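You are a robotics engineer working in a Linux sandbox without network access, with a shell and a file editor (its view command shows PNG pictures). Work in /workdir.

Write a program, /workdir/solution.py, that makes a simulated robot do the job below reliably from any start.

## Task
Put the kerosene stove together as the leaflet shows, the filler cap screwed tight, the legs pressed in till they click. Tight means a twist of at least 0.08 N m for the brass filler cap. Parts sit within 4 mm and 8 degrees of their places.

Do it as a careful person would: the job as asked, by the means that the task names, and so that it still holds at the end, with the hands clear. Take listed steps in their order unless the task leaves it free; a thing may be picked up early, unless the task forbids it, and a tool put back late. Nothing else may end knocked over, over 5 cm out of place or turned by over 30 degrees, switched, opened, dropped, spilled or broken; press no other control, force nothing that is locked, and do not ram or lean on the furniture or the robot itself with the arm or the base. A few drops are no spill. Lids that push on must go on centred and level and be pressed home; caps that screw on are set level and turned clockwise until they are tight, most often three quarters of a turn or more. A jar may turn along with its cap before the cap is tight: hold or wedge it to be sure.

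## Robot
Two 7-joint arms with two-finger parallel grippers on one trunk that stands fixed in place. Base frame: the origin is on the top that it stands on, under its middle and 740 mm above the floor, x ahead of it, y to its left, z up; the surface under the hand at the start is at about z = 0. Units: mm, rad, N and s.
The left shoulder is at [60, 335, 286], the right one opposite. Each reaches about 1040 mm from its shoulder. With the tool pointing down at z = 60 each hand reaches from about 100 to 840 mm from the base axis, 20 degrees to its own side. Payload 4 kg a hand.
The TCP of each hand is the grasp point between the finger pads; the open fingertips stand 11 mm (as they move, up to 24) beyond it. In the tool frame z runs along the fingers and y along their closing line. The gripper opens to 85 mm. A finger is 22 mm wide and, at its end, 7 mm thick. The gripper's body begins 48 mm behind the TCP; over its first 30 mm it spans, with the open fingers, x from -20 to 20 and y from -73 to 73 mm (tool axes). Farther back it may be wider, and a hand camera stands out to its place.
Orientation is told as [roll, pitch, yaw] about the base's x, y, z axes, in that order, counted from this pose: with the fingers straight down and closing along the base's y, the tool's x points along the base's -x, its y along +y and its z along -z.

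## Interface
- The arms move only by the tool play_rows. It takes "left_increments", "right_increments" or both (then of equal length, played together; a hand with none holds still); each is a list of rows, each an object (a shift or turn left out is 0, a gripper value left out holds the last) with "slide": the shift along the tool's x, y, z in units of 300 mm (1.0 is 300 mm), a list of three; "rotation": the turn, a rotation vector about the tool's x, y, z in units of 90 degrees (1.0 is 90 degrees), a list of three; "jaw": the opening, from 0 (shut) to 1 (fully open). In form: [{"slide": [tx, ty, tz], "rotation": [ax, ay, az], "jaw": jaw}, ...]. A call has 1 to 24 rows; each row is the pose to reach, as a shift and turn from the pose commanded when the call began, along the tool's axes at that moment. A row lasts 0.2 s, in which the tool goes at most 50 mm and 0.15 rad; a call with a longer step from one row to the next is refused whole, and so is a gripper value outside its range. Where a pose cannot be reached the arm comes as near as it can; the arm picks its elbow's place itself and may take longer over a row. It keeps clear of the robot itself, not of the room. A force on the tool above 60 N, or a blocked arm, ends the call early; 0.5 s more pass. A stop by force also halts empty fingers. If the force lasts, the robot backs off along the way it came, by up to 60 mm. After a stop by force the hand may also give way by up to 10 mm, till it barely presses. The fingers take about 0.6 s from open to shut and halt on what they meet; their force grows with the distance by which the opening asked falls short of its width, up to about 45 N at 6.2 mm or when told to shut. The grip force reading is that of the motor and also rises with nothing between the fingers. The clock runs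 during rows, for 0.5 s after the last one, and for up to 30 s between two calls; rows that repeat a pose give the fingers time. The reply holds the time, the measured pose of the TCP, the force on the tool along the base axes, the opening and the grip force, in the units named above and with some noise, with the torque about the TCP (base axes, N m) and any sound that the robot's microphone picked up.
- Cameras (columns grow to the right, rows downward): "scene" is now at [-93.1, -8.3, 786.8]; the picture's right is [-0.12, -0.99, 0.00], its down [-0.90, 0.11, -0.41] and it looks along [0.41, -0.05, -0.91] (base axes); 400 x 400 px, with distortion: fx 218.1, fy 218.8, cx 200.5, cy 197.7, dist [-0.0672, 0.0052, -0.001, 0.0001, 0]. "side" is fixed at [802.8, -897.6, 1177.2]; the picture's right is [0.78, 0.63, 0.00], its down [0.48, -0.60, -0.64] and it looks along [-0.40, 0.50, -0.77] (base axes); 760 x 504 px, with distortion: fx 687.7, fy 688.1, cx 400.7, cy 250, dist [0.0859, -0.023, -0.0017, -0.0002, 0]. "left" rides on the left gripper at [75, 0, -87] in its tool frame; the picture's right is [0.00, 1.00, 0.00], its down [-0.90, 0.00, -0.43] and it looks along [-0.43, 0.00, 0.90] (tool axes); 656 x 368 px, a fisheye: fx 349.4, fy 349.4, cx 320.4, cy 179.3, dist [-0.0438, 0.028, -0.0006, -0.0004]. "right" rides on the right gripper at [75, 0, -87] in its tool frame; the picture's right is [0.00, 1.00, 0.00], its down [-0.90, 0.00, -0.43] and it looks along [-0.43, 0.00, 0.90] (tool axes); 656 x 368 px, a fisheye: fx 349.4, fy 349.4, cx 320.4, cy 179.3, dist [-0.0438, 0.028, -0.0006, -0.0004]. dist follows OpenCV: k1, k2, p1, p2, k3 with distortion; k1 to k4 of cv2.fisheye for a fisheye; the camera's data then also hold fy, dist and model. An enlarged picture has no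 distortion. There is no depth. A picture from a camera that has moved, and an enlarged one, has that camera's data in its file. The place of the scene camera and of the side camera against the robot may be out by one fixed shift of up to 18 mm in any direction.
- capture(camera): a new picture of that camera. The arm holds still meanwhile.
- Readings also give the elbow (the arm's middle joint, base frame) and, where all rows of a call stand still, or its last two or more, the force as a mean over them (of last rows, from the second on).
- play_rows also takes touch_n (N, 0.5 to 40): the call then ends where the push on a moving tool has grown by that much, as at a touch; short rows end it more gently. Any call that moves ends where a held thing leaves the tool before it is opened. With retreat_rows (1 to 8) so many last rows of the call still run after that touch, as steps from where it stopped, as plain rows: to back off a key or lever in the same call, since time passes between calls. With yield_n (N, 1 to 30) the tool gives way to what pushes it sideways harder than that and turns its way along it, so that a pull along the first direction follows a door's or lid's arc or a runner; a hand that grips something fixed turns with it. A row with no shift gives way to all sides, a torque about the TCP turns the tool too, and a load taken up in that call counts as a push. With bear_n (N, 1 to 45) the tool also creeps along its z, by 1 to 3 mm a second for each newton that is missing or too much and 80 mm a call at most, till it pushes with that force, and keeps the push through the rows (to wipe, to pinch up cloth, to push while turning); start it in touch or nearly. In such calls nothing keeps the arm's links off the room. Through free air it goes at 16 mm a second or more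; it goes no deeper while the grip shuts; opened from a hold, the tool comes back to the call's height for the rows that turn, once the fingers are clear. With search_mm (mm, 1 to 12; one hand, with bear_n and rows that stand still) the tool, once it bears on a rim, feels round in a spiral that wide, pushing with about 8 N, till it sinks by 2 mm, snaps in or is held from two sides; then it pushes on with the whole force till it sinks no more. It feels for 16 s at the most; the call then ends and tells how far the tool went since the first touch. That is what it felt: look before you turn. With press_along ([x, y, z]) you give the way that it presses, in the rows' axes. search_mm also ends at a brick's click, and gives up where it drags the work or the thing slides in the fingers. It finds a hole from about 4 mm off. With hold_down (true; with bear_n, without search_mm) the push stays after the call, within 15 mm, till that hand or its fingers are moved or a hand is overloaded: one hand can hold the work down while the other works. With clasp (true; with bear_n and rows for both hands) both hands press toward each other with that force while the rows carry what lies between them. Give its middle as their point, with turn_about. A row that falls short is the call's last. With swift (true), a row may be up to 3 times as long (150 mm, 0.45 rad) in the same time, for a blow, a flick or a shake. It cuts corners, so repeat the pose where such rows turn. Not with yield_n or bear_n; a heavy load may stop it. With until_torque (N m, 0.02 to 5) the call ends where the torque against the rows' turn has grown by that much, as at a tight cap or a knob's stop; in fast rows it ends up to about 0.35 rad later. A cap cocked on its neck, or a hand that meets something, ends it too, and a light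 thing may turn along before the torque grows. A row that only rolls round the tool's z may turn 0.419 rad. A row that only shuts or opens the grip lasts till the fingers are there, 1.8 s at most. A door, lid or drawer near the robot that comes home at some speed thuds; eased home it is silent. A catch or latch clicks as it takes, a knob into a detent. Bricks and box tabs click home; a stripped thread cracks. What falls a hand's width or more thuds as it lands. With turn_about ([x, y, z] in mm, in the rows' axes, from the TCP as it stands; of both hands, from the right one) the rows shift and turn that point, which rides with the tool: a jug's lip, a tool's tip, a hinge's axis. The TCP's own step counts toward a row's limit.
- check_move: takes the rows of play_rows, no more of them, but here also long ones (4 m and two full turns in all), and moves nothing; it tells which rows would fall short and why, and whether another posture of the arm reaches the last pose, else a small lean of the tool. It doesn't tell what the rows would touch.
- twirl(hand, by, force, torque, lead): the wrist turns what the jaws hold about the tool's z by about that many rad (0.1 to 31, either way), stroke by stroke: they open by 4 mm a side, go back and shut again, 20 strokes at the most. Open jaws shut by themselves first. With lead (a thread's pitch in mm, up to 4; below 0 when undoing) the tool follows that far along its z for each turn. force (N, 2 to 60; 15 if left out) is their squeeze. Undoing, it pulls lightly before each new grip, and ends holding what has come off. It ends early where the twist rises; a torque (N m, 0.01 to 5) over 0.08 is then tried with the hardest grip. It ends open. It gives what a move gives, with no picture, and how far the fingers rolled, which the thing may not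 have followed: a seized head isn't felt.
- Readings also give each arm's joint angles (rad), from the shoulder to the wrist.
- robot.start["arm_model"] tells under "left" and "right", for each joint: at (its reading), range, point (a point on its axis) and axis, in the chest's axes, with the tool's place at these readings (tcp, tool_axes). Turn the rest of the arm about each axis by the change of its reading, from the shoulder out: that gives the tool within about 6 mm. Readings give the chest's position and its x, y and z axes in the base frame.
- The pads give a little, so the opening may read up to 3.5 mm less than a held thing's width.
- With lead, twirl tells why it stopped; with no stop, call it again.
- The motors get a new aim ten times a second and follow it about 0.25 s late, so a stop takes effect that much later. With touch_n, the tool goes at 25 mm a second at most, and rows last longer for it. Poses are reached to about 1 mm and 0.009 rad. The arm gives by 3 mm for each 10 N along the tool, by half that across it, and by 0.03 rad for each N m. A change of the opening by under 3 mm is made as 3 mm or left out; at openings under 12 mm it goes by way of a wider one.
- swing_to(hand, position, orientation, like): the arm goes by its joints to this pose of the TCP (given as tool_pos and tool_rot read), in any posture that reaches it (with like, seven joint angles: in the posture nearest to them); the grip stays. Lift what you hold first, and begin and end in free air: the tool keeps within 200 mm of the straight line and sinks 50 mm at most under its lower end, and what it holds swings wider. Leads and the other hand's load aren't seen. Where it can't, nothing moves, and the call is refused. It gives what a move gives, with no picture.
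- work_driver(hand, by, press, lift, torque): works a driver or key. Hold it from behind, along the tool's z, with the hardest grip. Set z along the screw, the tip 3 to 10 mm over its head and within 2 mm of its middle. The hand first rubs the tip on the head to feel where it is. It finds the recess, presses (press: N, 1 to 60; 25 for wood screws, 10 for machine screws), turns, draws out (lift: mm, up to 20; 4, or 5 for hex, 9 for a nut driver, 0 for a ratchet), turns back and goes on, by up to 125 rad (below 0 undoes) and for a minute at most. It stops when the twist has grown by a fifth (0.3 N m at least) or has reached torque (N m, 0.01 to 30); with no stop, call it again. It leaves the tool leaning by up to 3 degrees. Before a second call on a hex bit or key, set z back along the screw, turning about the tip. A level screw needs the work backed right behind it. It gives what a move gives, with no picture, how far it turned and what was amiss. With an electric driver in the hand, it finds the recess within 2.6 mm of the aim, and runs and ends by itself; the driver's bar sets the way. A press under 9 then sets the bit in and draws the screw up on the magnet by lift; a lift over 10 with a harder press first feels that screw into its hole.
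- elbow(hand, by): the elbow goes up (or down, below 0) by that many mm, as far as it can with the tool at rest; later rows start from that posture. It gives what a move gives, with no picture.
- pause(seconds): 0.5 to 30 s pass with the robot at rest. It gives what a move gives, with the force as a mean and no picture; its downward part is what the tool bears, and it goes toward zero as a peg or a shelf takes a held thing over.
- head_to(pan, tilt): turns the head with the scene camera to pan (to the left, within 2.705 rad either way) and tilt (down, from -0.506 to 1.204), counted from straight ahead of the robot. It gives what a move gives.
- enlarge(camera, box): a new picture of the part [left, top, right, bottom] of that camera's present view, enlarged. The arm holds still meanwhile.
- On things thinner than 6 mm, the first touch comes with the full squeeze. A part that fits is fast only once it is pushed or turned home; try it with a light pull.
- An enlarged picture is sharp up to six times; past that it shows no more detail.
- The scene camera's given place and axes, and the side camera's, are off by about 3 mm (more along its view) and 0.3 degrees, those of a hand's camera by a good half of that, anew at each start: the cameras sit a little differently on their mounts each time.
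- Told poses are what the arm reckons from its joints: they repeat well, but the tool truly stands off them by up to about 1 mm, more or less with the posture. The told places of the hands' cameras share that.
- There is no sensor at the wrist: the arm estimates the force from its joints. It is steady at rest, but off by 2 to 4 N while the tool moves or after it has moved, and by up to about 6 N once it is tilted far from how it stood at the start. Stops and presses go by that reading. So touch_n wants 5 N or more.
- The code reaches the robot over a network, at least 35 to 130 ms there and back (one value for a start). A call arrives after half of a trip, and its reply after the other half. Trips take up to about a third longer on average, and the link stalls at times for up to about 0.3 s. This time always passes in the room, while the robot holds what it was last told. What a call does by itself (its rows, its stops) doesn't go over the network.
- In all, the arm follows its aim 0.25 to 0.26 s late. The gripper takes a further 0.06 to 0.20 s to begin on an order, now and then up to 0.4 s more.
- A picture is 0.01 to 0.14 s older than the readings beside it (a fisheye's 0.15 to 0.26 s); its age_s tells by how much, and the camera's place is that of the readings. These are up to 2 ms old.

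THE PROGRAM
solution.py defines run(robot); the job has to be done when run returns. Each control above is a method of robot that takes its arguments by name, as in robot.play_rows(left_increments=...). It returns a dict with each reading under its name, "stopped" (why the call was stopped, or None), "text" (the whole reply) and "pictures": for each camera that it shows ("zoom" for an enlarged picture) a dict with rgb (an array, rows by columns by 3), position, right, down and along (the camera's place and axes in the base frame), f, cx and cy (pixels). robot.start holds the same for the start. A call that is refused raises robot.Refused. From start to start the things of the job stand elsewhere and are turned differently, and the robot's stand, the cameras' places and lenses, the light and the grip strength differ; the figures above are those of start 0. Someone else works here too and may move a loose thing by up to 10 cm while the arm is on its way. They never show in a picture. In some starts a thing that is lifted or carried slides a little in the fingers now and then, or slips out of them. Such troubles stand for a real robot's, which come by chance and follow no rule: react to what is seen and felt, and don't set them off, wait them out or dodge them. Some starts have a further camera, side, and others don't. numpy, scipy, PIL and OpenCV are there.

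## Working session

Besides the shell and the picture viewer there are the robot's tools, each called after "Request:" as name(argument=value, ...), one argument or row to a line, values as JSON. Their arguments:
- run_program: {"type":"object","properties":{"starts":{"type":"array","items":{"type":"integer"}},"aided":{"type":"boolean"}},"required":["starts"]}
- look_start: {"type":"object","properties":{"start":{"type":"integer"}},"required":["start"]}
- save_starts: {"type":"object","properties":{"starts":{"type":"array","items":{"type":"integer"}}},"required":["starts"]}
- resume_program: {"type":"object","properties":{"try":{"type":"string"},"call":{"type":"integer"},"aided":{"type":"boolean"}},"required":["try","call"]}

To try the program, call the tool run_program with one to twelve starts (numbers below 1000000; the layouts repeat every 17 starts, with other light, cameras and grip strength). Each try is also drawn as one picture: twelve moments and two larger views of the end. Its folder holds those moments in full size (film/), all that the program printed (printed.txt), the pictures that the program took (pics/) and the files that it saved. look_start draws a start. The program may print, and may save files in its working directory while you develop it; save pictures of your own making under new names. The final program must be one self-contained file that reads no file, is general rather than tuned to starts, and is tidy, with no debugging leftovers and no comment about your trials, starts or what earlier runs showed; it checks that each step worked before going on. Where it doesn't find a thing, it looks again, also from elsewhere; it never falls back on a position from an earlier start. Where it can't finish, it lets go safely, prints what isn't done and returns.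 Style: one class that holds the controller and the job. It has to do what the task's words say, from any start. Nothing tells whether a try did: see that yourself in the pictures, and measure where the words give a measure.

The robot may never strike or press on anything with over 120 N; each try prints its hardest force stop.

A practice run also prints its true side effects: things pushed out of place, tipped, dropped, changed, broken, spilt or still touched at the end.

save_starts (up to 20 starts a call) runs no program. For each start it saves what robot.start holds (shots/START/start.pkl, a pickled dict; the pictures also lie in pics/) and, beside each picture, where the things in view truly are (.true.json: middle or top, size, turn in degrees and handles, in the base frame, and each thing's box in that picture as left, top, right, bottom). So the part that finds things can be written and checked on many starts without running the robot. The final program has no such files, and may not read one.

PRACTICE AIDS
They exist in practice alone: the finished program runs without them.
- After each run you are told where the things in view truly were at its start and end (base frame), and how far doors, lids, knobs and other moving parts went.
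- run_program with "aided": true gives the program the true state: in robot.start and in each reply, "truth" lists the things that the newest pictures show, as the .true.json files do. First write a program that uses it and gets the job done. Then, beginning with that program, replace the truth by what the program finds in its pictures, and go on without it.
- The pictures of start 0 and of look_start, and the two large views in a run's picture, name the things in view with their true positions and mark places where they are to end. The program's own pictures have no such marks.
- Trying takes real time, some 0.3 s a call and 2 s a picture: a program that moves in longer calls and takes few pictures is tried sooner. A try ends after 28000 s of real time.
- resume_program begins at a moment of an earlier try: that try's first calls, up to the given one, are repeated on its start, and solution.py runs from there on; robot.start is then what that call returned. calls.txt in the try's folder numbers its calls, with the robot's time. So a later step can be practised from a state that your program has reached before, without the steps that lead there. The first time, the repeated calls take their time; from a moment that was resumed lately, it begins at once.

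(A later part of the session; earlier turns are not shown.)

```bash
cd /workdir/dev; wc -l src/*.py; cat src/a_geometry.py
```

```text
   417 src/a_geometry.py
   163 src/b_vision.py
   283 src/b_vision2.py
    76 src/c_arm.py
    93 src/d_grips.py
   509 src/e_class.py
   575 src/f_parts.py
  2116 total
"""Put the kerosene stove together as its leaflet shows.

The parts are found by fitting models of their shapes to the pictures of the hand cameras.
Grasps and paths are planned against the same models.  Units are mm, rad and N.
"""
from functools import lru_cache
from itertools import islice
from types import SimpleNamespace as Record

import cv2
import numpy as np
from scipy.ndimage import map_coordinates, uniform_filter
from scipy.spatial import cKDTree
from scipy.spatial.transform import Rotation

X, Y, Z = np.eye(3)
DOWN = np.diag([-1.0, 1.0, -1.0])
HANDS = ("left", "right")
OTHER = dict(zip(HANDS, HANDS[::-1]))
DEG = np.pi / 180
SURE = 0.2  # the merit from which a thing counts as found
FINEST = 0.22  # mm to a pixel; the models are no truer than that


# ---------------------------------------------------------------- poses

def turn(axis, angle):
    """The rotation about an axis by an angle, or one for each of many angles."""
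    angle = np.asarray(angle, float)
    matrices = Rotation.from_rotvec(angle.reshape(-1, 1) * axis).as_matrix()
    return matrices.reshape(angle.shape + (3, 3))


def frame(position=(0, 0, 0), rotation=np.eye(3)):
    """A pose as a 4 x 4 matrix, or a stack of them."""
    position, rotation = np.asarray(position, float), np.asarray(rotation, float)
    pose = np.zeros(np.broadcast_shapes(position.shape[:-1], rotation.shape[:-2]) + (4, 4))
    pose[..., :3, :3], pose[..., :3, 3], pose[..., 3, 3] = rotation, position, 1
    return pose


def inverse(pose):
    return np.linalg.inv(pose)


def carried(pose, points):
    """Points of a pose's frame, told in the frame around it."""
    points = np.asarray(points, float)
    if points.ndim == 1:
        return pose[..., :3, :3] @ points + pose[..., :3, 3]
    return points @ np.swapaxes(pose[..., :3, :3], -1, -2) + pose[..., None, :3, 3]


def shifted(pose, shift):
    return frame(shift) @ pose


def twisted(pose, twist, pivot):
    """A pose shifted by twist[:3] and turned about the pivot by the vector twist[3:]."""
    rotation = Rotation.from_rotvec(twist[..., 3:]).as_matrix()
    return frame(pivot + twist[..., :3] - rotation @ pivot, rotation) @ pose


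def angle_between(a, b):
    return np.arccos(np.clip(np.dot(a, b) / np.linalg.norm(a) / np.linalg.norm(b), -1, 1))


def unit(vector):
    return vector / np.linalg.norm(vector)


def polar(radius, angle, z=0.0):
    return np.array([radius * np.cos(angle), radius * np.sin(angle), z])


# ---------------------------------------------------------------- shapes

def solid(polygon, half=None, at=(0, 0, 0), yaw=0.0, cut=False, sharp=True):
    """A polygon in (x, z), turned about z or, with half, drawn out that far each way along y.

    A cut is taken out of the solids before it.  Only sharp solids have edges worth fitting.
    """
    polygon = np.array(polygon, float)
    outlines = [polygon] if half else [polygon, polygon * (-1, 1)]
    low, high = np.vstack(outlines).min(0), np.vstack(outlines).max(0)
    cell = max(0.2, (high - low).max() / 400)
    origin = low - 12
    columns, rows = np.ceil((high + 12 - origin) / cell).astype(int)
    mask = np.zeros((rows, columns), np.uint8)
    for outline in outlines:
        cv2.fillPoly(mask, [np.round((outline - origin) / cell * 16).astype(np.int32)], 1, shift=4)
    field = cell * (cv2.distanceTransform(1 - mask, cv2.DIST_L2, 5)
                    - np.maximum(cv2.distanceTransform(mask, cv2.DIST_L2, 5) - 1, 0))
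    depth = half or high[0]
    pose = frame(at, turn(Z, yaw))
    corners = [(x, y, z) for x in (low[0], high[0]) for y in (-depth, depth) for z in (low[1], high[1])]
    return Record(polygon=polygon, half=half, pose=pose, back=inverse(pose), cut=cut, sharp=sharp,
                  field=field, origin=origin, cell=cell, corners=carried(pose, corners))


def box(x, y, z, **more):
    return solid([(x[0], z[0]), (x[1], z[0]), (x[1], z[1]), (x[0], z[1])], half=y, **more)


def tube(inner, outer, bottom, top, **more):
    return solid([(inner, bottom), (outer, bottom), (outer, top), (inner, top)], **more)


def solid_distance(part, points):
    x, y, z = np.moveaxis(carried(part.back, points), -1, 0)
    u = ((x if part.half else np.hypot(x, y)) - part.origin[0]) / part.cell
    v = (z - part.origin[1]) / part.cell
    column = np.clip(u + 0.5, 0, part.field.shape[1] - 1).astype(int)
    row = np.clip(v + 0.5, 0, part.field.shape[0] - 1).astype(int)
    beyond = np.maximum(np.hypot(u - column, v - row) - 1, 0) * part.cell
    flat = part.field[row, column] + beyond
    if not part.half:
        return flat
    side = np.abs(y) - part.half
    return np.where((flat > 0) & (side > 0), np.hypot(flat, side), np.maximum(flat, side))


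def distance(model, points):
    """How far points of a model's frame lie outside it; below zero inside."""
    result = np.full(len(points), np.inf)
    for part in model.solids:
        found = solid_distance(part, points)
        result = np.maximum(result, -found) if part.cut else np.minimum(result, found)
    return result


def skin(model, spacing):
    """For each solid of a model, points about that far apart on its surface."""
    patches = []
    for part in model.solids:
        if part.cut:
            continue
        lines = []
        for a, b in zip(part.polygon, np.roll(part.polygon, -1, 0)):
            for x, z in np.linspace(a, b, int(np.linalg.norm(b - a) / spacing) + 1, endpoint=False):
                if part.half:
                    across = np.linspace(-part.half, part.half, int(2 * part.half / spacing) + 2)
                    line = [(x, y, z) for y in across]
                else:
                    around = np.linspace(0, 2 * np.pi, int(2 * np.pi * x / spacing) + 4, endpoint=False)
                    line = [polar(x, angle, z) for angle in around]
                lines += line
        patches.append(carried(part.pose, lines))
    return patches


def shape(solids, colours=(), fold=0):
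    """A model made of solids.  fold tells how often it repeats in a turn about z; 0 is round."""
    corners = np.vstack([part.corners for part in solids if not part.cut])
    low, high = corners.min(0), corners.max(0)
    model = Record(solids=solids, colours=colours, fold=fold, low=low, high=high,
                   centre=(low + high) / 2, size=(high - low).max(), radius=np.linalg.norm(high - low) / 2)
    model.patches = skin(model, max(4.0, model.size / 20))
    model.skin = np.vstack(model.patches)
    if colours:
        rim = 4 + model.size / 20
        points = np.random.default_rng(0).uniform(low - 2 * rim, high + 2 * rim, (20000, 3))
        away = distance(model, points)
        model.core = points[away < 0][:60]
        model.halo = points[(away > rim) & (away < 2 * rim) & (points[:, 2] > 0)][:60]
    return model


def joined(members, colours=(), fold=1):
    """One model for several, each given with its pose."""
    solids = [Record(**{**vars(part), "pose": pose @ part.pose, "back": inverse(pose @ part.pose),
                        "corners": carried(pose, part.corners)})
              for model, pose in members for part in model.solids]
    return shape(solids, colours, fold)


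def resting(model, rotation):
    """The pose of a model that is turned so and set on the table."""
    return frame(-Z * (model.skin @ rotation.T)[:, 2].min(), rotation)


def spins(model):
    """The turns about its z that leave a model as it is."""
    return frame(rotation=turn(Z, np.linspace(0, 2 * np.pi, model.fold or 24, endpoint=False)))


def sole(model):
    """Points on the underside of a model."""
    points = model.skin[model.skin[:, 2] < 1.6]
    return points[::len(points) // 40 + 1]


def outline(model, eye, spacing):
    """Points on the edges and contours of a model as seen from the eye, and their directions."""
    points, directions = [], []
    for part in model.solids:
        if not part.sharp:
            continue
        lines, arcs = [], []
        ex, ey, ez = carried(part.back, eye)
        for (x0, z0), (x1, z1) in zip(part.polygon, np.roll(part.polygon, -1, 0)):
            if part.half:
                h = part.half
                lines += [((x0, -h, z0), (x0, h, z0)), ((x0, h, z0), (x1, h, z1)), ((x0, -h, z0), (x1, -h, z1))]
                continue
            if x0 > 0:
                count = int(np.clip(2 * np.pi * x0 / spacing, 16, 72))
                angle = np.linspace(0, 2 * np.pi, count, endpoint=False)
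                c, s = np.cos(angle), np.sin(angle)
                arcs.append((np.stack([x0 * c, x0 * s, z0 + 0 * c], 1), np.stack([-s, c, 0 * c], 1)))
            if abs(z1 - z0) > 3 and x0 > 0:
                cosine = (x0 + (x1 - x0) * (ez - z0) / (z1 - z0)) / (np.hypot(ex, ey) + 1e-6)
                for sign in (1, -1) if abs(cosine) < 1 else ():
                    angle = np.arctan2(ey, ex) + sign * np.arccos(cosine)
                    lines.append((polar(x0, angle, z0), polar(x1, angle, z1)))
        for a, b in np.array(lines).reshape(-1, 2, 3):
            length = np.linalg.norm(b - a)
            count = int(min(length / spacing + 0.5, 40))
            along = (np.arange(count)[:, None] + 1) / (count + 1)
            arcs.append((a + along * (b - a), np.tile((b - a) / length, (count, 1))))
        points += [carried(part.pose, p) for p, _ in arcs]
        directions += [d @ part.pose[:3, :3].T for _, d in arcs]
    return np.vstack(points), np.vstack(directions)


def hidden(points, eye, things):
    """Which points one of the things hides from the eye."""
    result = np.zeros(len(points), bool)
    for thing in things:
        model, back = thing.model, inverse(thing.pose)
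        start = carried(back, points)
        ray = carried(back, eye) - start
        length = np.linalg.norm(ray, axis=1)
        ray = ray / length[:, None] + 1e-9
        bounds = np.stack([(model.low - start) / ray, (model.high - start) / ray])
        gone, end = np.maximum(bounds.min(0).max(1), 0.5), np.minimum(bounds.max(0).min(1), length - 25)
        active = np.flatnonzero((gone < end) & ~result)
        while len(active):
            away = distance(model, start[active] + gone[active, None] * ray[active])
            result[active[away < -0.35]] = True
            gone[active] += np.maximum(0.8 * away, 1.0)
            active = active[(away >= -0.35) & (gone[active] < end[active])]
    return result


def box_distance(model, points):
    """A quick lower bound of how far points of a model's frame lie outside it."""
    x, y, z = (np.abs(points - model.centre) - (model.high - model.centre)).T
    return np.maximum(np.maximum(x, y), z)


def gaps(points, things, reach):
    """For each point, the distance to the table or the nearest thing, counted up to reach."""
    result = np.minimum(points[:, 2], reach)
    for thing in things:
        local = carried(inverse(thing.pose), points)
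        near = box_distance(thing.model, local) < result
        result[near] = np.minimum(result[near], distance(thing.model, local[near]))
    return result


def gap(points, things, radius=0.0, reach=60.0):
    """The least distance from balls at the points to the things, counted up to reach."""
    radius = np.broadcast_to(radius, points.shape[:-1]).ravel()
    points, least = points.reshape(-1, 3), reach
    low, high = points.min(0) - radius.max(), points.max(0) + radius.max()
    for thing in things:
        centre = middle(thing)
        if np.linalg.norm(centre - np.clip(centre, low, high)) < thing.model.radius + max(least, 0):
            local = carried(inverse(thing.pose), points)
            near = box_distance(thing.model, local) - radius < least
            if near.any():
                least = min(least, (distance(thing.model, local[near]) - radius[near]).min())
    return least


# ---------------------------------------------------------------- the stove and the robot

WICK_SEATS = [polar(34, (30 + 60 * k) * DEG, 50) for k in range(6)]
LEG_SEATS = [polar(75, 120 * k * DEG, 52) for k in range(3)]
NECK = polar(86, np.pi, 62)
TRAY_FLOOR = 79.0
POCKETS = [frame(polar(70.7, (60 + 120 * k) * DEG, 6), turn(Z, (60 + 120 * k) * DEG)) for k in range(3)]

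# The wicks and the legs come standing in the holes of wooden blocks.
HOLES = {"wick": [(x, y, 4) for x in (-40, 0, 40) for y in (-20, 20)], "leg": [(x, 0, 6) for x in (-45, 0, 45)]}

MODELS = {
    "tank": shape(
        [solid([(0, 0), (105, 0), (105, 46), (101, 50), (0, 50)], sharp=False),
         solid([(0, 75), (53, 75), (53, 87), (47.8, 87), (47.8, 79), (20.2, 79), (20.2, 84), (18, 87), (0, 87)]),
         solid([(0, 50), (9, 50), (9, 60.8), (8, 62), (6.2, 62), (0, 62)], at=NECK * (1, 1, 0))]
        + [tube(4.3, 6.5, 50, 89, at=seat * (1, 1, 0)) for seat in WICK_SEATS]
        + [tube(4.3, 9, 50, 64, at=seat * (1, 1, 0)) for seat in LEG_SEATS],
        ("green", "pale", "dark"), fold=1),
    "leaflet": shape([solid([(-97, 0), (97, 0), (55, 262)], half=210)], ("pale",), fold=1),
    "ring": shape(
        [solid([(52, 0), (92, 0), (92, 14), (89, 14), (89, 6), (52, 6)])]
        + [box((-14.7, 14.7), 8, (0, 9), at=p[:3, 3], yaw=np.arctan2(p[1, 3], p[0, 3])) for p in POCKETS]
        + [box((-11.85, 11.85), 5.15, (0, 9), at=p[:3, 3], yaw=np.arctan2(p[1, 3], p[0, 3]), cut=True) for p in POCKETS]
        + [tube(0, 4.85, 0, 6, at=seat * (1, 1, 0), cut=True) for seat in LEG_SEATS],
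        ("green", "pale"), fold=3),
    "wick block": shape(
        [box((-57, 57), 37, (0, 28))] + [tube(0, 4.3, 0, 24, at=hole, cut=True) for hole in HOLES["wick"]], ("yellow",), fold=2),
    "leg block": shape(
        [box((-62, 62), 17, (0, 17.5))] + [tube(0, 4.3, 0, 11.5, at=hole, cut=True) for hole in HOLES["leg"]], ("yellow",), fold=2),
    "wide tube": shape([tube(42.8, 47, 0, 88)], ("steel",)),
    "narrow tube": shape([tube(21, 24, 0, 80)], ("steel",)),
    "spreader": shape(
        [solid([(0, 0), (19, 0), (20.3, 1.5), (20.3, 7), (25, 7), (25, 10), (8, 10), (8, 23.3), (6.5, 25), (0, 25)])],
        ("yellow",)),
    "cap": shape([solid([(0, 12), (10.5, 12), (10.5, 0), (13.25, 0), (13.25, 18), (0, 18)])], ("yellow",)),
    "rest": shape(
        [solid([(-9.8, 0), (9.8, 0), (11, 1.2), (11, 26.4), (7.4, 30), (-11, 30), (-32, 30), (-32, 25.2),
                (-11, 16.4), (-11, 1.2)], half=4.45)], ("dark",), fold=1),
    "leg": shape(
        [solid([(0, 0), (2.8, 0), (3.8, 1.5), (3.8, 12), (9, 12), (9, 19.7), (6.5, 19.7), (6.5, 124), (3.8, 124),
                (3.8, 131), (2, 136), (0, 136)])], ("dark",)),
    "wick": shape([solid([(0, 0), (3, 0), (3.9, 1.5), (3.9, 56), (3, 58), (0, 58)])], ("pale",)),
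}

REVERSIBLE = ("wick", "narrow tube", "wide tube")

# The tilts about y, in degrees, at which a part can come to rest on the table, the handiest first.
TILTS = {"cap": (0, 90, 180), "wick": (90,), "leg": (91.3,), "narrow tube": (0, 90), "wide tube": (0, 90),
         "spreader": (0, 139, 180), "ring": (0,), "rest": (0, -48.8, 90, 180)}
STANCES = {kind: [resting(MODELS[kind], turn(Y, tilt * DEG)) for tilt in tilts] for kind, tilts in TILTS.items()}
STANCES["rest"][3:3] = [resting(MODELS["rest"], turn(X, side * DEG)) for side in (90, -90)]
STANDING_UP = [kind for kind, tilts in TILTS.items() if tilts[0] == 0]

# The leaflet's steps: the part, what takes it, its place there, and how deep it goes in.
STEPS = ([("cap", "tank", frame(NECK - 6 * Z), 6)]
         + [("wick", "tank", frame(seat), 39) for seat in WICK_SEATS]
         + [("narrow tube", "tank", frame(TRAY_FLOOR * Z), 8), ("spreader", "narrow tube", frame(73 * Z), 7),
            ("wide tube", "tank", frame(TRAY_FLOOR * Z), 8)]
         + [("leg", "tank", frame(seat), 12) for seat in LEG_SEATS]
         + [("ring", "leg", frame(176 * Z), 12)]
         + [("rest", "ring", pocket, 9) for pocket in POCKETS])

MAST = Record(kind="mast", pose=frame(), model=shape(
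    [tube(0, 52, 0, 85), box((-115, 75), 30, (85, 125)),
     solid([(-22, 105), (22, 105), (-128, 800), (-172, 800)], half=22)]))

LINKS = [shape([tube(0, radius, -30, length + 40)])
         for radius, length in ((50, 286), (54, 421), (50, 314), (45, 150))]


def new_thing(kind, pose=np.eye(4), block=None):
    """A thing on the table.  It is fitted once it is on the stove, and strayed if it lies on or against others."""
    return Record(kind=kind, model=MODELS[kind], pose=pose, origin=pose, block=block, fitted=kind == "tank",
                  strayed=False, doubts=0, relaid=0)


def middle(thing):
    return carried(thing.pose, thing.model.centre)


def surface(thing):
    return carried(thing.pose, thing.model.skin)


def crown(thing):
    """The point just over a thing's middle."""
    return np.append(middle(thing)[:2], surface(thing)[:, 2].max() + 3)


def group(members):
    """One thing that stands for several which keep their places against the first."""
    first = members[0]
    places = [inverse(first.pose) @ member.pose for member in members]
    colours = tuple({colour for member in members for colour in member.model.colours})
    model = joined([(m.model, place) for m, place in zip(members, places)], colours) if members[1:] else first.model
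    return Record(kind=first.kind, model=model, pose=first.pose, members=members, places=places,
                  stances=[np.eye(4)], tried=[])


def stand(kind):
    """A block with all its pins."""
    block = new_thing(kind + " block")
    return group([block] + [new_thing(kind, frame(hole), block) for hole in HOLES[kind]])


def upended(thing):
    """The pose of a thing with its ends swapped."""
    return thing.pose @ frame(2 * thing.model.centre, turn(X, np.pi))


def is_at(thing, seat, slack=3.0):
    """Whether a thing is within so many mm, and twice as many degrees, of a seat."""
    miss = middle(thing) - carried(seat, thing.model.centre)
    askew = angle_between(thing.pose[:3, 2], seat[:3, 2])
    if thing.model.fold:
        askew = Rotation.from_matrix((inverse(seat @ spins(thing.model)) @ thing.pose)[:, :3, :3]).magnitude().min()
    return max(np.linalg.norm(miss[:2]), abs(miss[2]), askew / DEG / 2) < slack


def finger_reach(opening):
    """How far the fingertips stand beyond the TCP at an opening."""
    return np.sqrt(57.0 ** 2 - ((opening - 11) / 2) ** 2) - 32.2


@lru_cache
def hand_model(opening):
    """The gripper with its camera, in the tool frame."""
    tip, inner = finger_reach(opening), opening / 2
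    solids = [box((-42, 42), 21, (-100, -48), yaw=np.pi / 2), tube(0, 39, -200, -100),
              box((-56, -31), 18, (-120, -82)), box((37, 100), 15, (-125, -80)), box((30, 81), 46, (-168, -135))]
    for yaw in (np.pi / 2, -np.pi / 2):
        link = [(inner, tip - 38), (inner + 15, tip - 38), (inner + 32, tip - 46),
                (68 + inner / 7, tip - 95), (38, -100), (inner / 3 + 5, -60)]
        solids += [box((inner, inner + 7), 11, (tip - 38, tip), yaw=yaw),
                   box((inner + 7, inner + 14), 8, (tip - 38, tip - 7), yaw=yaw),
                   solid(link, half=17, yaw=yaw)]
    model = shape(solids)
    fingers = np.vstack(skin(model, 3.0))
    model.skin = np.vstack([fingers[fingers[:, 2] > tip - 40], model.skin[model.skin[:, 2] <= tip - 40]])
    return model
```

```bash
cd /workdir/dev; cat src/e_class.py
```

```text
# ---------------------------------------------------------------- the job

class StoveBuilder:
    """Drives both arms to put the stove together."""

    def __init__(self, robot):
        self.robot, self.now = robot, robot.start
        self.arms = {hand: arm_geometry(self.now["arm_model"][hand], self.now["chest position"]) for hand in HANDS}
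        self.pillars = {hand: arm_things(arm, np.zeros(7))[:2] for hand, arm in self.arms.items()}
        self.lenses = {hand: self.now["pictures"][hand] for hand in HANDS}
        self.mounts = {hand: inverse(self.tool(hand)) @ camera_pose(self.lenses[hand]) for hand in HANDS}
        self.corrections = {hand: np.eye(4) for hand in HANDS}
        self.calibrated = set()
        self.table = table_outline(self.now["pictures"]["scene"])
        self.bounds = elbow_room(self.table)
        self.tank, self.things, self.lost = new_thing("tank"), [], []
        self.held, self.way_out = dict.fromkeys(HANDS), dict.fromkeys(HANDS, Z)
        self.steps = [Record(kind=kind, base=base, place=place, depth=depth, part=None, done=False, tries=0)
                      for kind, base, place, depth in STEPS]
        self.goals, self.shunned = [], []
        self.moved, self.snapped = True, False

    # ------------------------------------------------------------ readings and moves

    def act(self, control, **arguments):
        """Call a control that moves something, keep its readings, and see that no load has slipped out."""
        self.now = getattr(self.robot, control)(**arguments)
        self.moved = control != "pause"
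        self.snapped |= "snap" in self.now["text"]
        for hand, part in self.held.items():
            if part:
                part.pose = self.tool(hand) @ part.in_hand
                if self.opening(hand) < 0.4 * part.grip.width:
                    self.held[hand] = None
                    self.lose(part)
                    raise RuntimeError(f"the {part.kind} slipped out of the {hand} hand")
        return self.now

    def attempt(self, step, *arguments):
        """Whether a step works.  If not, the pose last gone to is shunned from then on."""
        try:
            step(*arguments)
        except (RuntimeError, self.robot.Refused) as trouble:
            print(trouble)
            self.shunned += self.goals[-1:]
            return False
        return True

    def dislike(self, hand, tool):
        """A cost for tool poses near or under those at which something went wrong, and more if turned alike."""
        return sum(1 + 2 * (np.abs(pose - tool)[:3, :3].max() < 0.4) for side, pose in self.shunned
                   if side == hand and np.linalg.norm((pose - tool)[:2, 3]) < 30)

    def tool(self, hand):
        rotation = Rotation.from_euler("xyz", self.now[hand + "_tool_rot"]).as_matrix() @ DOWN
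        return frame(self.now[hand + "_tool_pos"], rotation)

    def joints(self, hand):
        return np.array(self.now[hand + "_joint angles"])

    def opening(self, hand):
        return self.now[hand + "_gripper_width"]

    def rows(self, hand, goal, step):
        """Rows that take the tool straight to a pose, with steps of at most that many mm."""
        move = inverse(self.tool(hand)) @ goal
        rotation = Rotation.from_matrix(move[:3, :3]).as_rotvec()
        count = int(min(24, max(np.linalg.norm(move[:3, 3]) / step, np.linalg.norm(rotation) / 0.12) + 1))
        return [{"slide": (move[:3, 3] * part / 300).tolist(), "rotation": (rotation * part / (np.pi / 2)).tolist()}
                for part in np.arange(1, count + 1) / count]

    def line(self, hand, goal, step=30.0, **options):
        """Move straight to a pose.  Gives why the move was stopped, or None."""
        return self.act("play_rows", **{hand + "_increments": self.rows(hand, goal, step)}, **options)["stopped"]

    def reach(self, hand, goal, tolerance=2.0, point=(0, 0, 0)):
        """Move straight to a pose through free air, and correct till a point of the tool frame is there."""
        for _ in range(4):
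            tool = self.tool(hand)
            miss = carried(goal, point) - carried(tool, point)
            askew = Rotation.from_matrix(goal[:3, :3] @ tool[:3, :3].T).magnitude() > 0.013
            if not askew and np.linalg.norm(miss * (1, 1, 0.4)) < tolerance:
                return
            wary = {"touch_n": 14} if self.held[hand] and miss[2] < 5 else {}
            stopped = self.line(hand, goal if askew else shifted(tool, miss * (1 if np.abs(miss).max() > 1.2 else 0.7)), **wary)
            if stopped:
                raise RuntimeError(f"the {hand} hand was stopped: {stopped}")
        if np.linalg.norm(self.tool(hand)[:3, 3] - goal[:3, 3]) > 4:
            raise RuntimeError(f"the {hand} hand fell short")

    def push(self, hand, shift, step, touch):
        """Go straight by a shift until the force has grown by touch.  Gives how many mm were left."""
        goal = shifted(self.tool(hand), shift)
        self.line(hand, goal, step, touch_n=touch)
        return (goal - self.tool(hand))[:3, 3] @ unit(shift)

    def roll(self, hand, angle, step, lead=0.0):
        """Turn the tool about its z, following a thread of that lead."""
        angles = np.linspace(0, angle, int(abs(angle) / step) + 2)[1:]
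        rows = [{"slide": [0, 0, lead * a / (2 * np.pi) / 300], "rotation": [0, 0, a / (np.pi / 2)]} for a in angles.tolist()]
        if self.act("play_rows", **{hand + "_increments": rows})["stopped"]:
            raise RuntimeError(f"the {hand} hand was stopped: {self.now['stopped']}")

    def set_jaw(self, hand, opening):
        self.act("play_rows", **{hand + "_increments": [{"jaw": float(np.clip(opening / 85, 0, 1))}] * 2})

    # ------------------------------------------------------------ paths

    def body(self, hand):
        """An arm's links and its gripper as things."""
        gripper = Record(kind="hand", model=hand_model(round(self.opening(hand))), pose=self.tool(hand))
        return arm_things(self.arms[hand], self.joints(hand)) + [gripper]

    def standing(self, *but):
        """The things that are in no hand, but for those named."""
        return [thing for thing in self.things if not any(thing is other for other in (*but, *self.held.values()))]

    def of_kind(self, kind):
        return [thing for thing in self.things if thing.kind == kind]

    def stove(self, *but):
        """The tank and the parts that are on it, but for those named."""
        return [self.tank] + [thing for thing in self.standing(self.tank, *but) if thing.fitted]

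    def floor(self):
        """The height above which the hands miss the things whose places are not known."""
        return max((sought.model.high[2] + 20 for sought in self.lost), default=0.0)

    def from_walls(self, places):
        """For each set of places of an arm's joints, how far the arm stays inside its bounds."""
        return -(outside(self.bounds, places[:, 3:]) + (58, 52, 52, 100, 75)).max(1)

    def room(self, hand, joints, other_arm, floor=0.0):
        """The least distances from an arm with its load, over the postures: to the things, and to the robot or the walls."""
        places, tools = forward(self.arms[hand], joints)
        points = hand_model(round(self.opening(hand))).skin[::5]
        if self.held[hand]:
            points = np.vstack([points, carried(self.held[hand].in_hand, self.held[hand].model.skin[::5])])
        points, things, robot = carried(tools, points), self.standing(), [MAST, *other_arm]
        balls, radii = arm_balls(places)
        return np.array([
            min(gap(points, things), gap(balls[:, 6:], things, radii[6:]), points[..., 2].min() - floor),
            min(gap(points, [self.pillars[hand][0], *robot], 8.0), gap(balls[:, 6:], robot, radii[6:] + 8),
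                self.from_walls(places).min())])

    def posture(self, hand, tool, near):
        """The handiest joint angles for a tool pose when coming from others, and their cost."""
        joints, cost = postures(self.arms[hand], tool)
        if len(joints):
            cost = cost + np.abs(joints - near) @ (0.2, 0.2, 0.2, 0.2, 0.2, 0.2, 0.1)
            cost[self.from_walls(forward(self.arms[hand], joints)[0]) < 15] = np.inf
        return (joints[cost.argmin()], cost.min()) if np.isfinite(cost).any() else (None, np.inf)

    def sweep(self, first, last):
        """The postures that a swing goes through."""
        return np.linspace(first, last, int(np.abs(last - first) @ (25, 25, 15, 20, 12, 12, 6)) + 2)

    def route(self, hand, here, goal, other_arm):
        """A free way from a posture to a tool pose: how far to rise first, and the postures to swing through."""
        start, at_start = forward(self.arms[hand], here)[1][0], self.room(hand, here, other_arm)
        shoulder = self.arms[hand].points[1]
        middle = (start[:3, 3] + goal[:3, 3]) / 2 - shoulder
        detours = [None] + [tool_pose(shoulder + polar(400, np.arctan2(middle[1], middle[0]) * share, 90), yaw)
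                            for share in (1, 0) for yaw in (np.pi, np.pi / 2, -np.pi / 2)]
        for detour in detours:
            close = []
            for height in np.arange(min(start[2, 3], goal[2, 3]), 420, 30):
                rise, above = max(0, height - start[2, 3]), shifted(goal, Z * max(0, height - goal[2, 3]))
                stops = [here if rise < 1 else self.posture(hand, shifted(start, rise * Z), here)[0]]
                for pose in (detour, above, goal):
                    if pose is not None and stops[-1] is not None:
                        stops.append(self.posture(hand, pose, stops[-1])[0])
                if stops[-1] is None or np.abs(stops[-1] - stops[-2])[[3, 5, 6]].max() > 1.2:
                    continue
                up, *swings, down = (self.sweep(a, b) for a, b in zip([here, *stops], stops))
                at_goal = np.maximum(self.room(hand, stops[-1], other_arm), (-np.inf, 4))
                at_ends = self.room(hand, np.vstack([up, down]), other_arm)
                if any(at_ends < np.minimum(np.minimum(at_start, at_goal) - 1, 4)):
                    break
                free = self.room(hand, np.vstack(swings), other_arm, self.floor())
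                if free[0] > 1 and all(free > np.minimum(at_ends - 1.5, 14)):
                    close.append((free[0], rise, swings))
                    if free[0] > 14:
                        break
            if close:
                return max(close, key=lambda way: way[0])[1:]
        return None

    def can_get(self, hand, here, goal):
        """Whether there is a way from a posture to a tool pose once the other arm has moved aside."""
        return self.route(hand, here, goal, self.pillars[OTHER[hand]]) is not None

    def travel(self, hand, goal):
        """Bring the tool to a pose by a free way, moving the other arm aside if need be."""
        self.goals.append((hand, goal))
        route = self.route(hand, self.joints(hand), goal, self.body(OTHER[hand]))
        if route is None:
            self.park(OTHER[hand], goal)
            route = self.route(hand, self.joints(hand), goal, self.body(OTHER[hand]))
        if route is None:
            raise RuntimeError(f"the {hand} hand has no free way")
        self.follow(hand, route, goal)

    def swing(self, hand, first, last):
        """Go from one posture to another by the joints or, where the robot will not, in short straight moves."""
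        tools = forward(self.arms[hand], np.linspace(first, last, int(np.abs(last - first).max() / 0.2) + 2))[1]
        angles = Rotation.from_matrix(tools[-1, :3, :3] @ DOWN).as_euler("xyz")
        try:
            self.act("swing_to", hand=hand, position=tools[-1, :3, 3].tolist(), orientation=angles.tolist(), like=last.tolist())
        except self.robot.Refused:
            for tool in tools[1:]:
                self.reach(hand, tool, 5.0)
        else:
            if self.now["stopped"]:
                raise RuntimeError(f"the {hand} hand was stopped: {self.now['stopped']}")

    def follow(self, hand, route, goal):
        rise, paths = route
        self.reach(hand, shifted(self.tool(hand), rise * Z), 5.0)
        for path in paths:
            stops = np.linspace(path[0], path[-1], int(np.abs(path[-1] - path[0])[:6].max() / 1.1) + 2)
            for first, last in zip(stops, stops[1:]):
                self.swing(hand, first, last)
        self.reach(hand, goal, 3.0)

    def park(self, hand, *busy):
        """Take an arm up and away from the stove and from the poses that the other one needs."""
        other_arm, shoulder, choices = self.body(OTHER[hand]), self.arms[hand].points[1], []
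        avoided = np.array([pose[:3, 3] for pose in busy] + [thing.pose[:3, 3] for thing in self.of_kind("tank")])
        for bearing in np.arange(-30, 106, 15) * DEG * np.sign(shoulder[1]):
            for radius in (260, 340):
                place = shoulder + polar(radius, bearing, 105)
                apart = np.linalg.norm((avoided - place)[:, :2], axis=1).min(initial=420)
                for yaw in np.arange(0, 360, 45) * DEG:
                    tool = tool_pose(place, yaw)
                    joints, cost = self.posture(hand, tool, self.joints(hand))
                    if joints is not None and self.room(hand, joints, other_arm).min() > 15:
                        choices.append((cost - apart / 60, len(choices), tool))
        for _, _, tool in sorted(choices)[:15]:
            route = self.route(hand, self.joints(hand), tool, other_arm)
            if route:
                return self.follow(hand, route, tool)
        raise RuntimeError(f"the {hand} arm cannot get out of the way")

    def take_turn(self, hand, *busy):
        """See that the other arm leaves this one room at the stove and at the poses."""
        other = OTHER[hand]
        tool = self.tool(other)
        places = [pose[:3, 3] for pose in busy] + [thing.pose[:3, 3] for thing in self.of_kind("tank")]
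        if tool[2, 3] < 330 or any(np.linalg.norm((place - tool[:3, 3])[:2]) < 300 for place in places):
            self.park(other, *busy)

    # ------------------------------------------------------------ looking

    def eye(self, hand, tool):
        return tool @ self.mounts[hand] @ self.corrections[hand]

    def view(self, hand, points=None):
        """A picture of a hand's camera: all of it, or enlarged around some points."""
        if self.moved:
            self.act("pause", seconds=0.5)
        if points is None:
            picture, scale = self.robot.capture(camera=hand)["pictures"][hand], 1.0
        else:
            picture = self.robot.enlarge(camera=hand, box=self.window(hand, points))["pictures"]["zoom"]
            scale = min(1.0, np.linalg.norm(points.mean(0) - picture["position"]) / picture["f"] / FINEST)
        robot = [MAST, *self.body(OTHER[hand]), *[self.body(hand)[k] for k in (0, 1, 4)]]
        return Record(rgb=cv2.resize(picture["rgb"], None, fx=scale, fy=scale, interpolation=cv2.INTER_AREA),
                      pose=camera_pose(picture) @ self.corrections[hand], f=picture["f"] * scale,
                      centre=(picture["cx"] * scale - 0.5, picture["cy"] * scale - 0.5), robot=robot, cache={},
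                      fisheye=picture["dist"] if picture.get("model") == "fisheye" else None)

    def window(self, hand, points):
        """The box of a hand camera's picture that holds the points."""
        lens = self.lenses[hand]
        whole = Record(pose=self.eye(hand, self.tool(hand)), f=lens["f"], centre=(lens["cx"], lens["cy"]), fisheye=lens["dist"])
        pixels, size = project(whole, points), np.array(lens["rgb"].shape[1::-1])
        low, high = np.clip(pixels.min(0), 0, size), np.clip(pixels.max(0), 0, size)
        half = np.minimum(max((high - low).max() / 2 + 6, 50), size / 2)
        middle = np.clip((low + high) / 2, half, size - half)
        return [int(value) for value in (*(middle - half), *(middle + half))]

    def around(self, thing, margin):
        """Points that span a thing and a margin around it."""
        return np.vstack([surface(thing)[::3] + margin * way for way in (X, -X, Y, -Y)])

    def vantage(self, target, spot, hands=HANDS, sides=()):
        """The hand and tool pose that best bring a target, in plain sight, to a spot of the tool frame.

        It is seen from above, or from one of the directions given as sides.
        """
        choices = []
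        for hand in hands:
            for lean in np.array([0, -20, 20, -40, 40]) * DEG:
                for yaw in np.arange(0, 360, 30) * DEG:
                    tool = tool_pose(target, yaw, lean) @ frame(-np.array(spot))
                    joints, cost = self.posture(hand, tool, self.joints(hand))
                    if joints is not None:
                        sight = self.eye(hand, tool)[:3, 3] - target
                        cost += min((8 * angle_between(sight, side) for side in sides), default=2 * angle_between(sight, Z))
                        cost += np.linalg.norm(target - self.arms[hand].points[1]) / 150 + self.dislike(hand, tool)
                        choices.append((cost, len(choices), hand, tool, joints))
        probes = target + np.array([(0, 0, 0), (12, 0, 0), (-12, 0, 0), (0, 12, 0), (0, -12, 0)])
        blockers = [MAST, *self.standing(), *(pillar[0] for pillar in self.pillars.values())]
        for _, _, hand, tool, joints in sorted(choices):
            if self.room(hand, joints, self.pillars[OTHER[hand]], self.floor()).min() > 20 \
                    and hidden(probes, self.eye(hand, tool)[:3, 3], blockers).mean() < 0.5 \
                    and self.can_get(hand, self.joints(hand), tool):
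                return hand, tool
        return None, None

    def go_to_see(self, target, spot, hands=HANDS, sides=()):
        """Take a camera to a vantage on a target.  Gives its hand."""
        for _ in range(3):
            hand, tool = self.vantage(target, spot, hands, sides)
            if hand and self.attempt(self.take_turn, hand, tool, frame(target)) and self.attempt(self.travel, hand, tool):
                return hand
        raise RuntimeError("a place cannot be looked at")

    def look_from(self, sides, target, distance, points):
        """An enlarged picture of some points, taken that far from a target and from one of the sides."""
        return self.view(self.go_to_see(target, (0, 0, distance), sides=sides), points)

    # ------------------------------------------------------------ finding things

    def overlook(self, near=None):
        """Pictures of the table from high up and from a place outward, each of what the earlier ones show least."""
        spots = grid(self.table, 50) + 15 * Z
        interest = np.ones(len(spots))
        if near is not None:
            interest = 0.02 + np.exp(-((spots - near)[:, :2] ** 2).sum(1) / 120 ** 2)
        closeness = np.exp(-((spots[:, None] - spots) ** 2).sum(2) / (200 if near is None else 90) ** 2)
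        for _ in range(22):
            best = (closeness @ interest).argmax()
            interest = interest * (1 - 0.6 * closeness[best])
            hand, tool = self.vantage(spots[best], (-90, 0, 345))
            if hand and self.attempt(self.travel, hand, tool):
                view = self.view(hand)
                interest = interest * (1 - 0.9 * clarity(view, spots, self.things))
                yield view

    def find(self, sought, views, more):
        """Whether some pictures of the table, or else more, show a lost group, and a closer look bears that out."""
        batch = list(views)
        while True:
            guesses = [guess for view in batch for guess in search(sought, [view], self.things, self.table)
                       if guess.merit > SURE / 2 and guess.shown > 0.6]
            fresh = (guess for guess in sorted(guesses, key=lambda guess: -guess.merit)
                     if all(np.linalg.norm(middle(guess) - middle(tried)) > 20 for tried in sought.tried))
            for guess in islice(fresh, min(len(batch) + 1, 3)):
                sought.tried.append(guess)
                if self.attempt(self.examine, sought, guess):
                    return True
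            batch = list(islice(more, 1))
            if not batch:
                return False
            views += batch

    def admit(self, found, pose):
        """Note a lost group as being at a pose."""
        self.things += found.members
        self.lost = [sought for sought in self.lost if sought is not found]
        for member, place in zip(found.members, found.places):
            member.pose = pose @ place
            if member.kind in REVERSIBLE and member.pose[2, 2] < -0.1:
                member.pose = upended(member)

    def close_sight(self, sought, guess, across):
        """The best sight of a lost group near a guess, in a picture from above that leans either way along a line."""
        centre, size, lean = middle(guess), sought.model.size, 0.8 * np.append(across, 0)
        away = max(140 + size / 3, self.floor() + 60 - crown(guess)[2])
        view = self.look_from([Z + lean, Z - lean], crown(guess), away, self.around(guess, 20 + size / 8))
        poses = [twisted(guess.pose, np.array([0, 0, 0, 0, 0, yaw]), centre) for yaw in np.arange(0, 360, 60) * DEG]
        sights = [seen for seen in search(sought, [view], self.things, square(centre, 0.8 * size + 15), poses)
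                  if seen.shown > 0.7 and np.linalg.norm(middle(seen) - centre) < 10 + size / 3
                  and outside(self.table, middle(seen)) < -10]
        for seen in sights:
            seen.merit += max(seen.support - 0.6, 0) * (seen.merit > SURE / 3)
        least = 0.7 * max([SURE] + [seen.merit for seen in sights])
        sights = [seen for seen in sights if seen.merit > least]
        if not sights:
            raise RuntimeError(f"no {sought.kind} is where one seemed to be")
        return max(sights, key=lambda seen: (seen.merit > SURE, seen.support))

    def examine(self, sought, guess):
        """Note a lost group if a close look at its broad side, and in doubt one from its end, bears out a guess."""
        spreads, axes = np.linalg.eigh(np.cov(surface(guess)[:, :2].T))
        seen = self.close_sight(sought, guess, axes[:, 0] * (spreads[1] > 1.6 * spreads[0]))
        if seen.merit < SURE * (1.5 if sought.model.size < 60 else 1.0):
            again = self.close_sight(sought, seen, axes[:, 1])
            if seen.merit + again.merit < 2 * SURE or np.linalg.norm(middle(again) - middle(seen)) > 8:
                raise RuntimeError(f"what seemed to be the {sought.kind} is not")
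            seen = max(seen, again, key=lambda sight: sight.support)
        self.admit(sought, seen.pose)

    def hunt(self, sought, near):
        """Look from all round for a part that may lie on or against others near a place, and note the likeliest sight."""
        if np.linalg.norm((near - middle(self.tank))[:2]) < 125:
            near = (near + 2 * middle(self.tank)) / 3
        radius = 115 + sought.model.size / 4
        around = [thing for thing in self.things if thing.kind != "leaflet"
                  and np.linalg.norm((middle(thing) - near)[:2]) < radius + 30]
        target = np.append(near[:2], max([crown(thing)[2] for thing in around], default=20))
        points = np.array([near * (1, 1, 0) + polar(radius, angle, z) for angle in range(7) for z in (0, target[2] + 20)])
        views = [self.look_from([polar(0.7, angle, 1)], target, 200, points) for angle in np.array([45, 135, 225, 315]) * DEG]
        for view in views if around else ():
            register(view, around, self.standing(*around))
        guesses = [sought.pose, sought.members[0].origin]
        sought.sights.append(search_anywhere(sought.model, views, self.things, near, radius, guesses))

    def miss(self, sought):
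        """Note that a group of things has to be looked for."""
        self.things = [thing for thing in self.things if not any(thing is member for member in sought.members)]
        self.lost.append(sought)

    def lose(self, part):
        """Note that a part has to be looked for by itself, and so have those that it bore."""
        self.miss(group([part]))
        part.fitted, part.strayed, part.block, part.relaid = False, False, None, 0
        for step in self.steps:
            if step.part is part:
                step.part, step.done = None, False
            elif step.part and step.base == part.kind:
                self.lose(step.part)

    def doubt(self, thing, trouble="is not where it was"):
        """Give up on a thing's place: first together with all that it stands on, the next time by itself."""
        if thing is self.tank or (thing.fitted and not thing.doubts):
            self.miss(group(self.stove()))
        elif thing.block and not thing.doubts:
            self.miss(group([thing.block] + [pin for pin in self.things if pin.block is thing.block]))
        else:
            self.lose(thing)
        thing.doubts += 1
        raise RuntimeError(f"the {thing.kind} {trouble}")

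    def pared(self, sought):
        """What is left of a lost group once the parts that are in doubt are looked for by themselves."""
        self.admit(sought, sought.pose)
        for member in sought.members[1:]:
            if member.doubts and (member.fitted or member.block):
                self.lose(member)
        self.miss(group([sought.members[0]] + [member for member in sought.members[1:] if member.fitted or member.block]))
        return self.lost[-1]

    def retrieve(self, sought):
        """Find a lost group again: near its last place, then all over the table, and a part also among other things."""
        pictures, part, can_fall = self.overlook(middle(sought)), sought.members[0], sought.kind in STANCES
        sought.stances, sought.tried, sought.sights = STANCES.get(sought.kind, sought.stances), [], []

        def unsure(merit):
            return all(seen.merit < merit for seen in sought.sights)

        if self.find(sought, [], islice(pictures, 2)):
            return
        if any(member.doubts for member in sought.members[1:]):
            return self.retrieve(self.pared(sought))
        if can_fall:
            self.attempt(self.hunt, sought, middle(sought))
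        if (unsure(2 * SURE) or part.doubts > 1) and self.find(sought, [], pictures):
            return
        for likely in [self.tank, *sorted(sought.tried, key=lambda guess: -guess.merit)[:2]]:
            if can_fall and unsure(2 * SURE):
                self.attempt(self.hunt, sought, middle(likely))
        if unsure(SURE):
            raise RuntimeError(f"the {sought.kind} cannot be found")
        self.admit(sought, max(sought.sights, key=lambda seen: seen.merit).pose)
        part.strayed = True

    def survey(self):
        """Look over the table and find what is on it: large things first, as bits of them resemble the small ones."""
        for hand in HANDS:
            self.set_jaw(hand, 85)
            self.line(hand, shifted(self.tool(hand), Z * max(0, 370 - self.tool(hand)[2, 3])))
        singles = ("ring", "wide tube", "narrow tube", "spreader", "cap", "rest", "rest", "rest")
        self.lost = [group([new_thing("leaflet")]), stand("leg"), group([self.tank]), stand("wick"),
                     *(group([new_thing(kind)]) for kind in singles)]
        leaflet, views, pictures = self.lost[0], [], self.overlook()
        for view in pictures:
            views.append(view)
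            sights = search(leaflet, views, [], self.table) if len(views) >= 8 else []
            if sights and sights[0].merit > SURE * 8 / len(views) and sights[0].shown > 0.8:
                break
        else:
            raise RuntimeError("the leaflet cannot be found")
        self.admit(leaflet, sights[0].pose)
        for sought in list(self.lost):
            if self.find(sought, views, pictures) and sought.kind == "tank":
                all(self.attempt(self.calibrate, hand) for hand in HANDS)

    def calibrate(self, hand):
        """Find how a camera truly sits on its hand, by turning it above the tank."""
        tank, sights = self.tank, []
        self.go_to_see(crown(tank), (0, 0, 190), [hand])
        wrist, others = self.joints(hand), self.standing(tank)
        for last in sorted((-2.0, 0.0, 2.0), key=lambda angle: -angle * np.sign(wrist[6])):
            joints = np.append(wrist[:6], last + 0.5 * np.sign(wrist[6]))
            self.travel(hand, forward(self.arms[hand], joints)[1][0])
            view = self.view(hand, carried(tank.pose, [polar(98, angle, 60) for angle in np.arange(0, 6.3, 0.4)]))
            seen = Record(model=tank.model, pose=tank.pose)
            if fit([view], seen, others, freedom_of([7 * X, 7 * Y, 4 * Z], [2 * DEG * Z])) > 0.3:
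                sights.append((view, seen))
        if len(sights) < 3:
            self.doubt(tank)
        tank.pose, change = hand_eye(sights, others, shifted(sights[-1][1].pose, -Z * sights[-1][1].pose[2, 3]))
        self.corrections[hand] = self.corrections[hand] @ change
        self.calibrated.add(hand)
```

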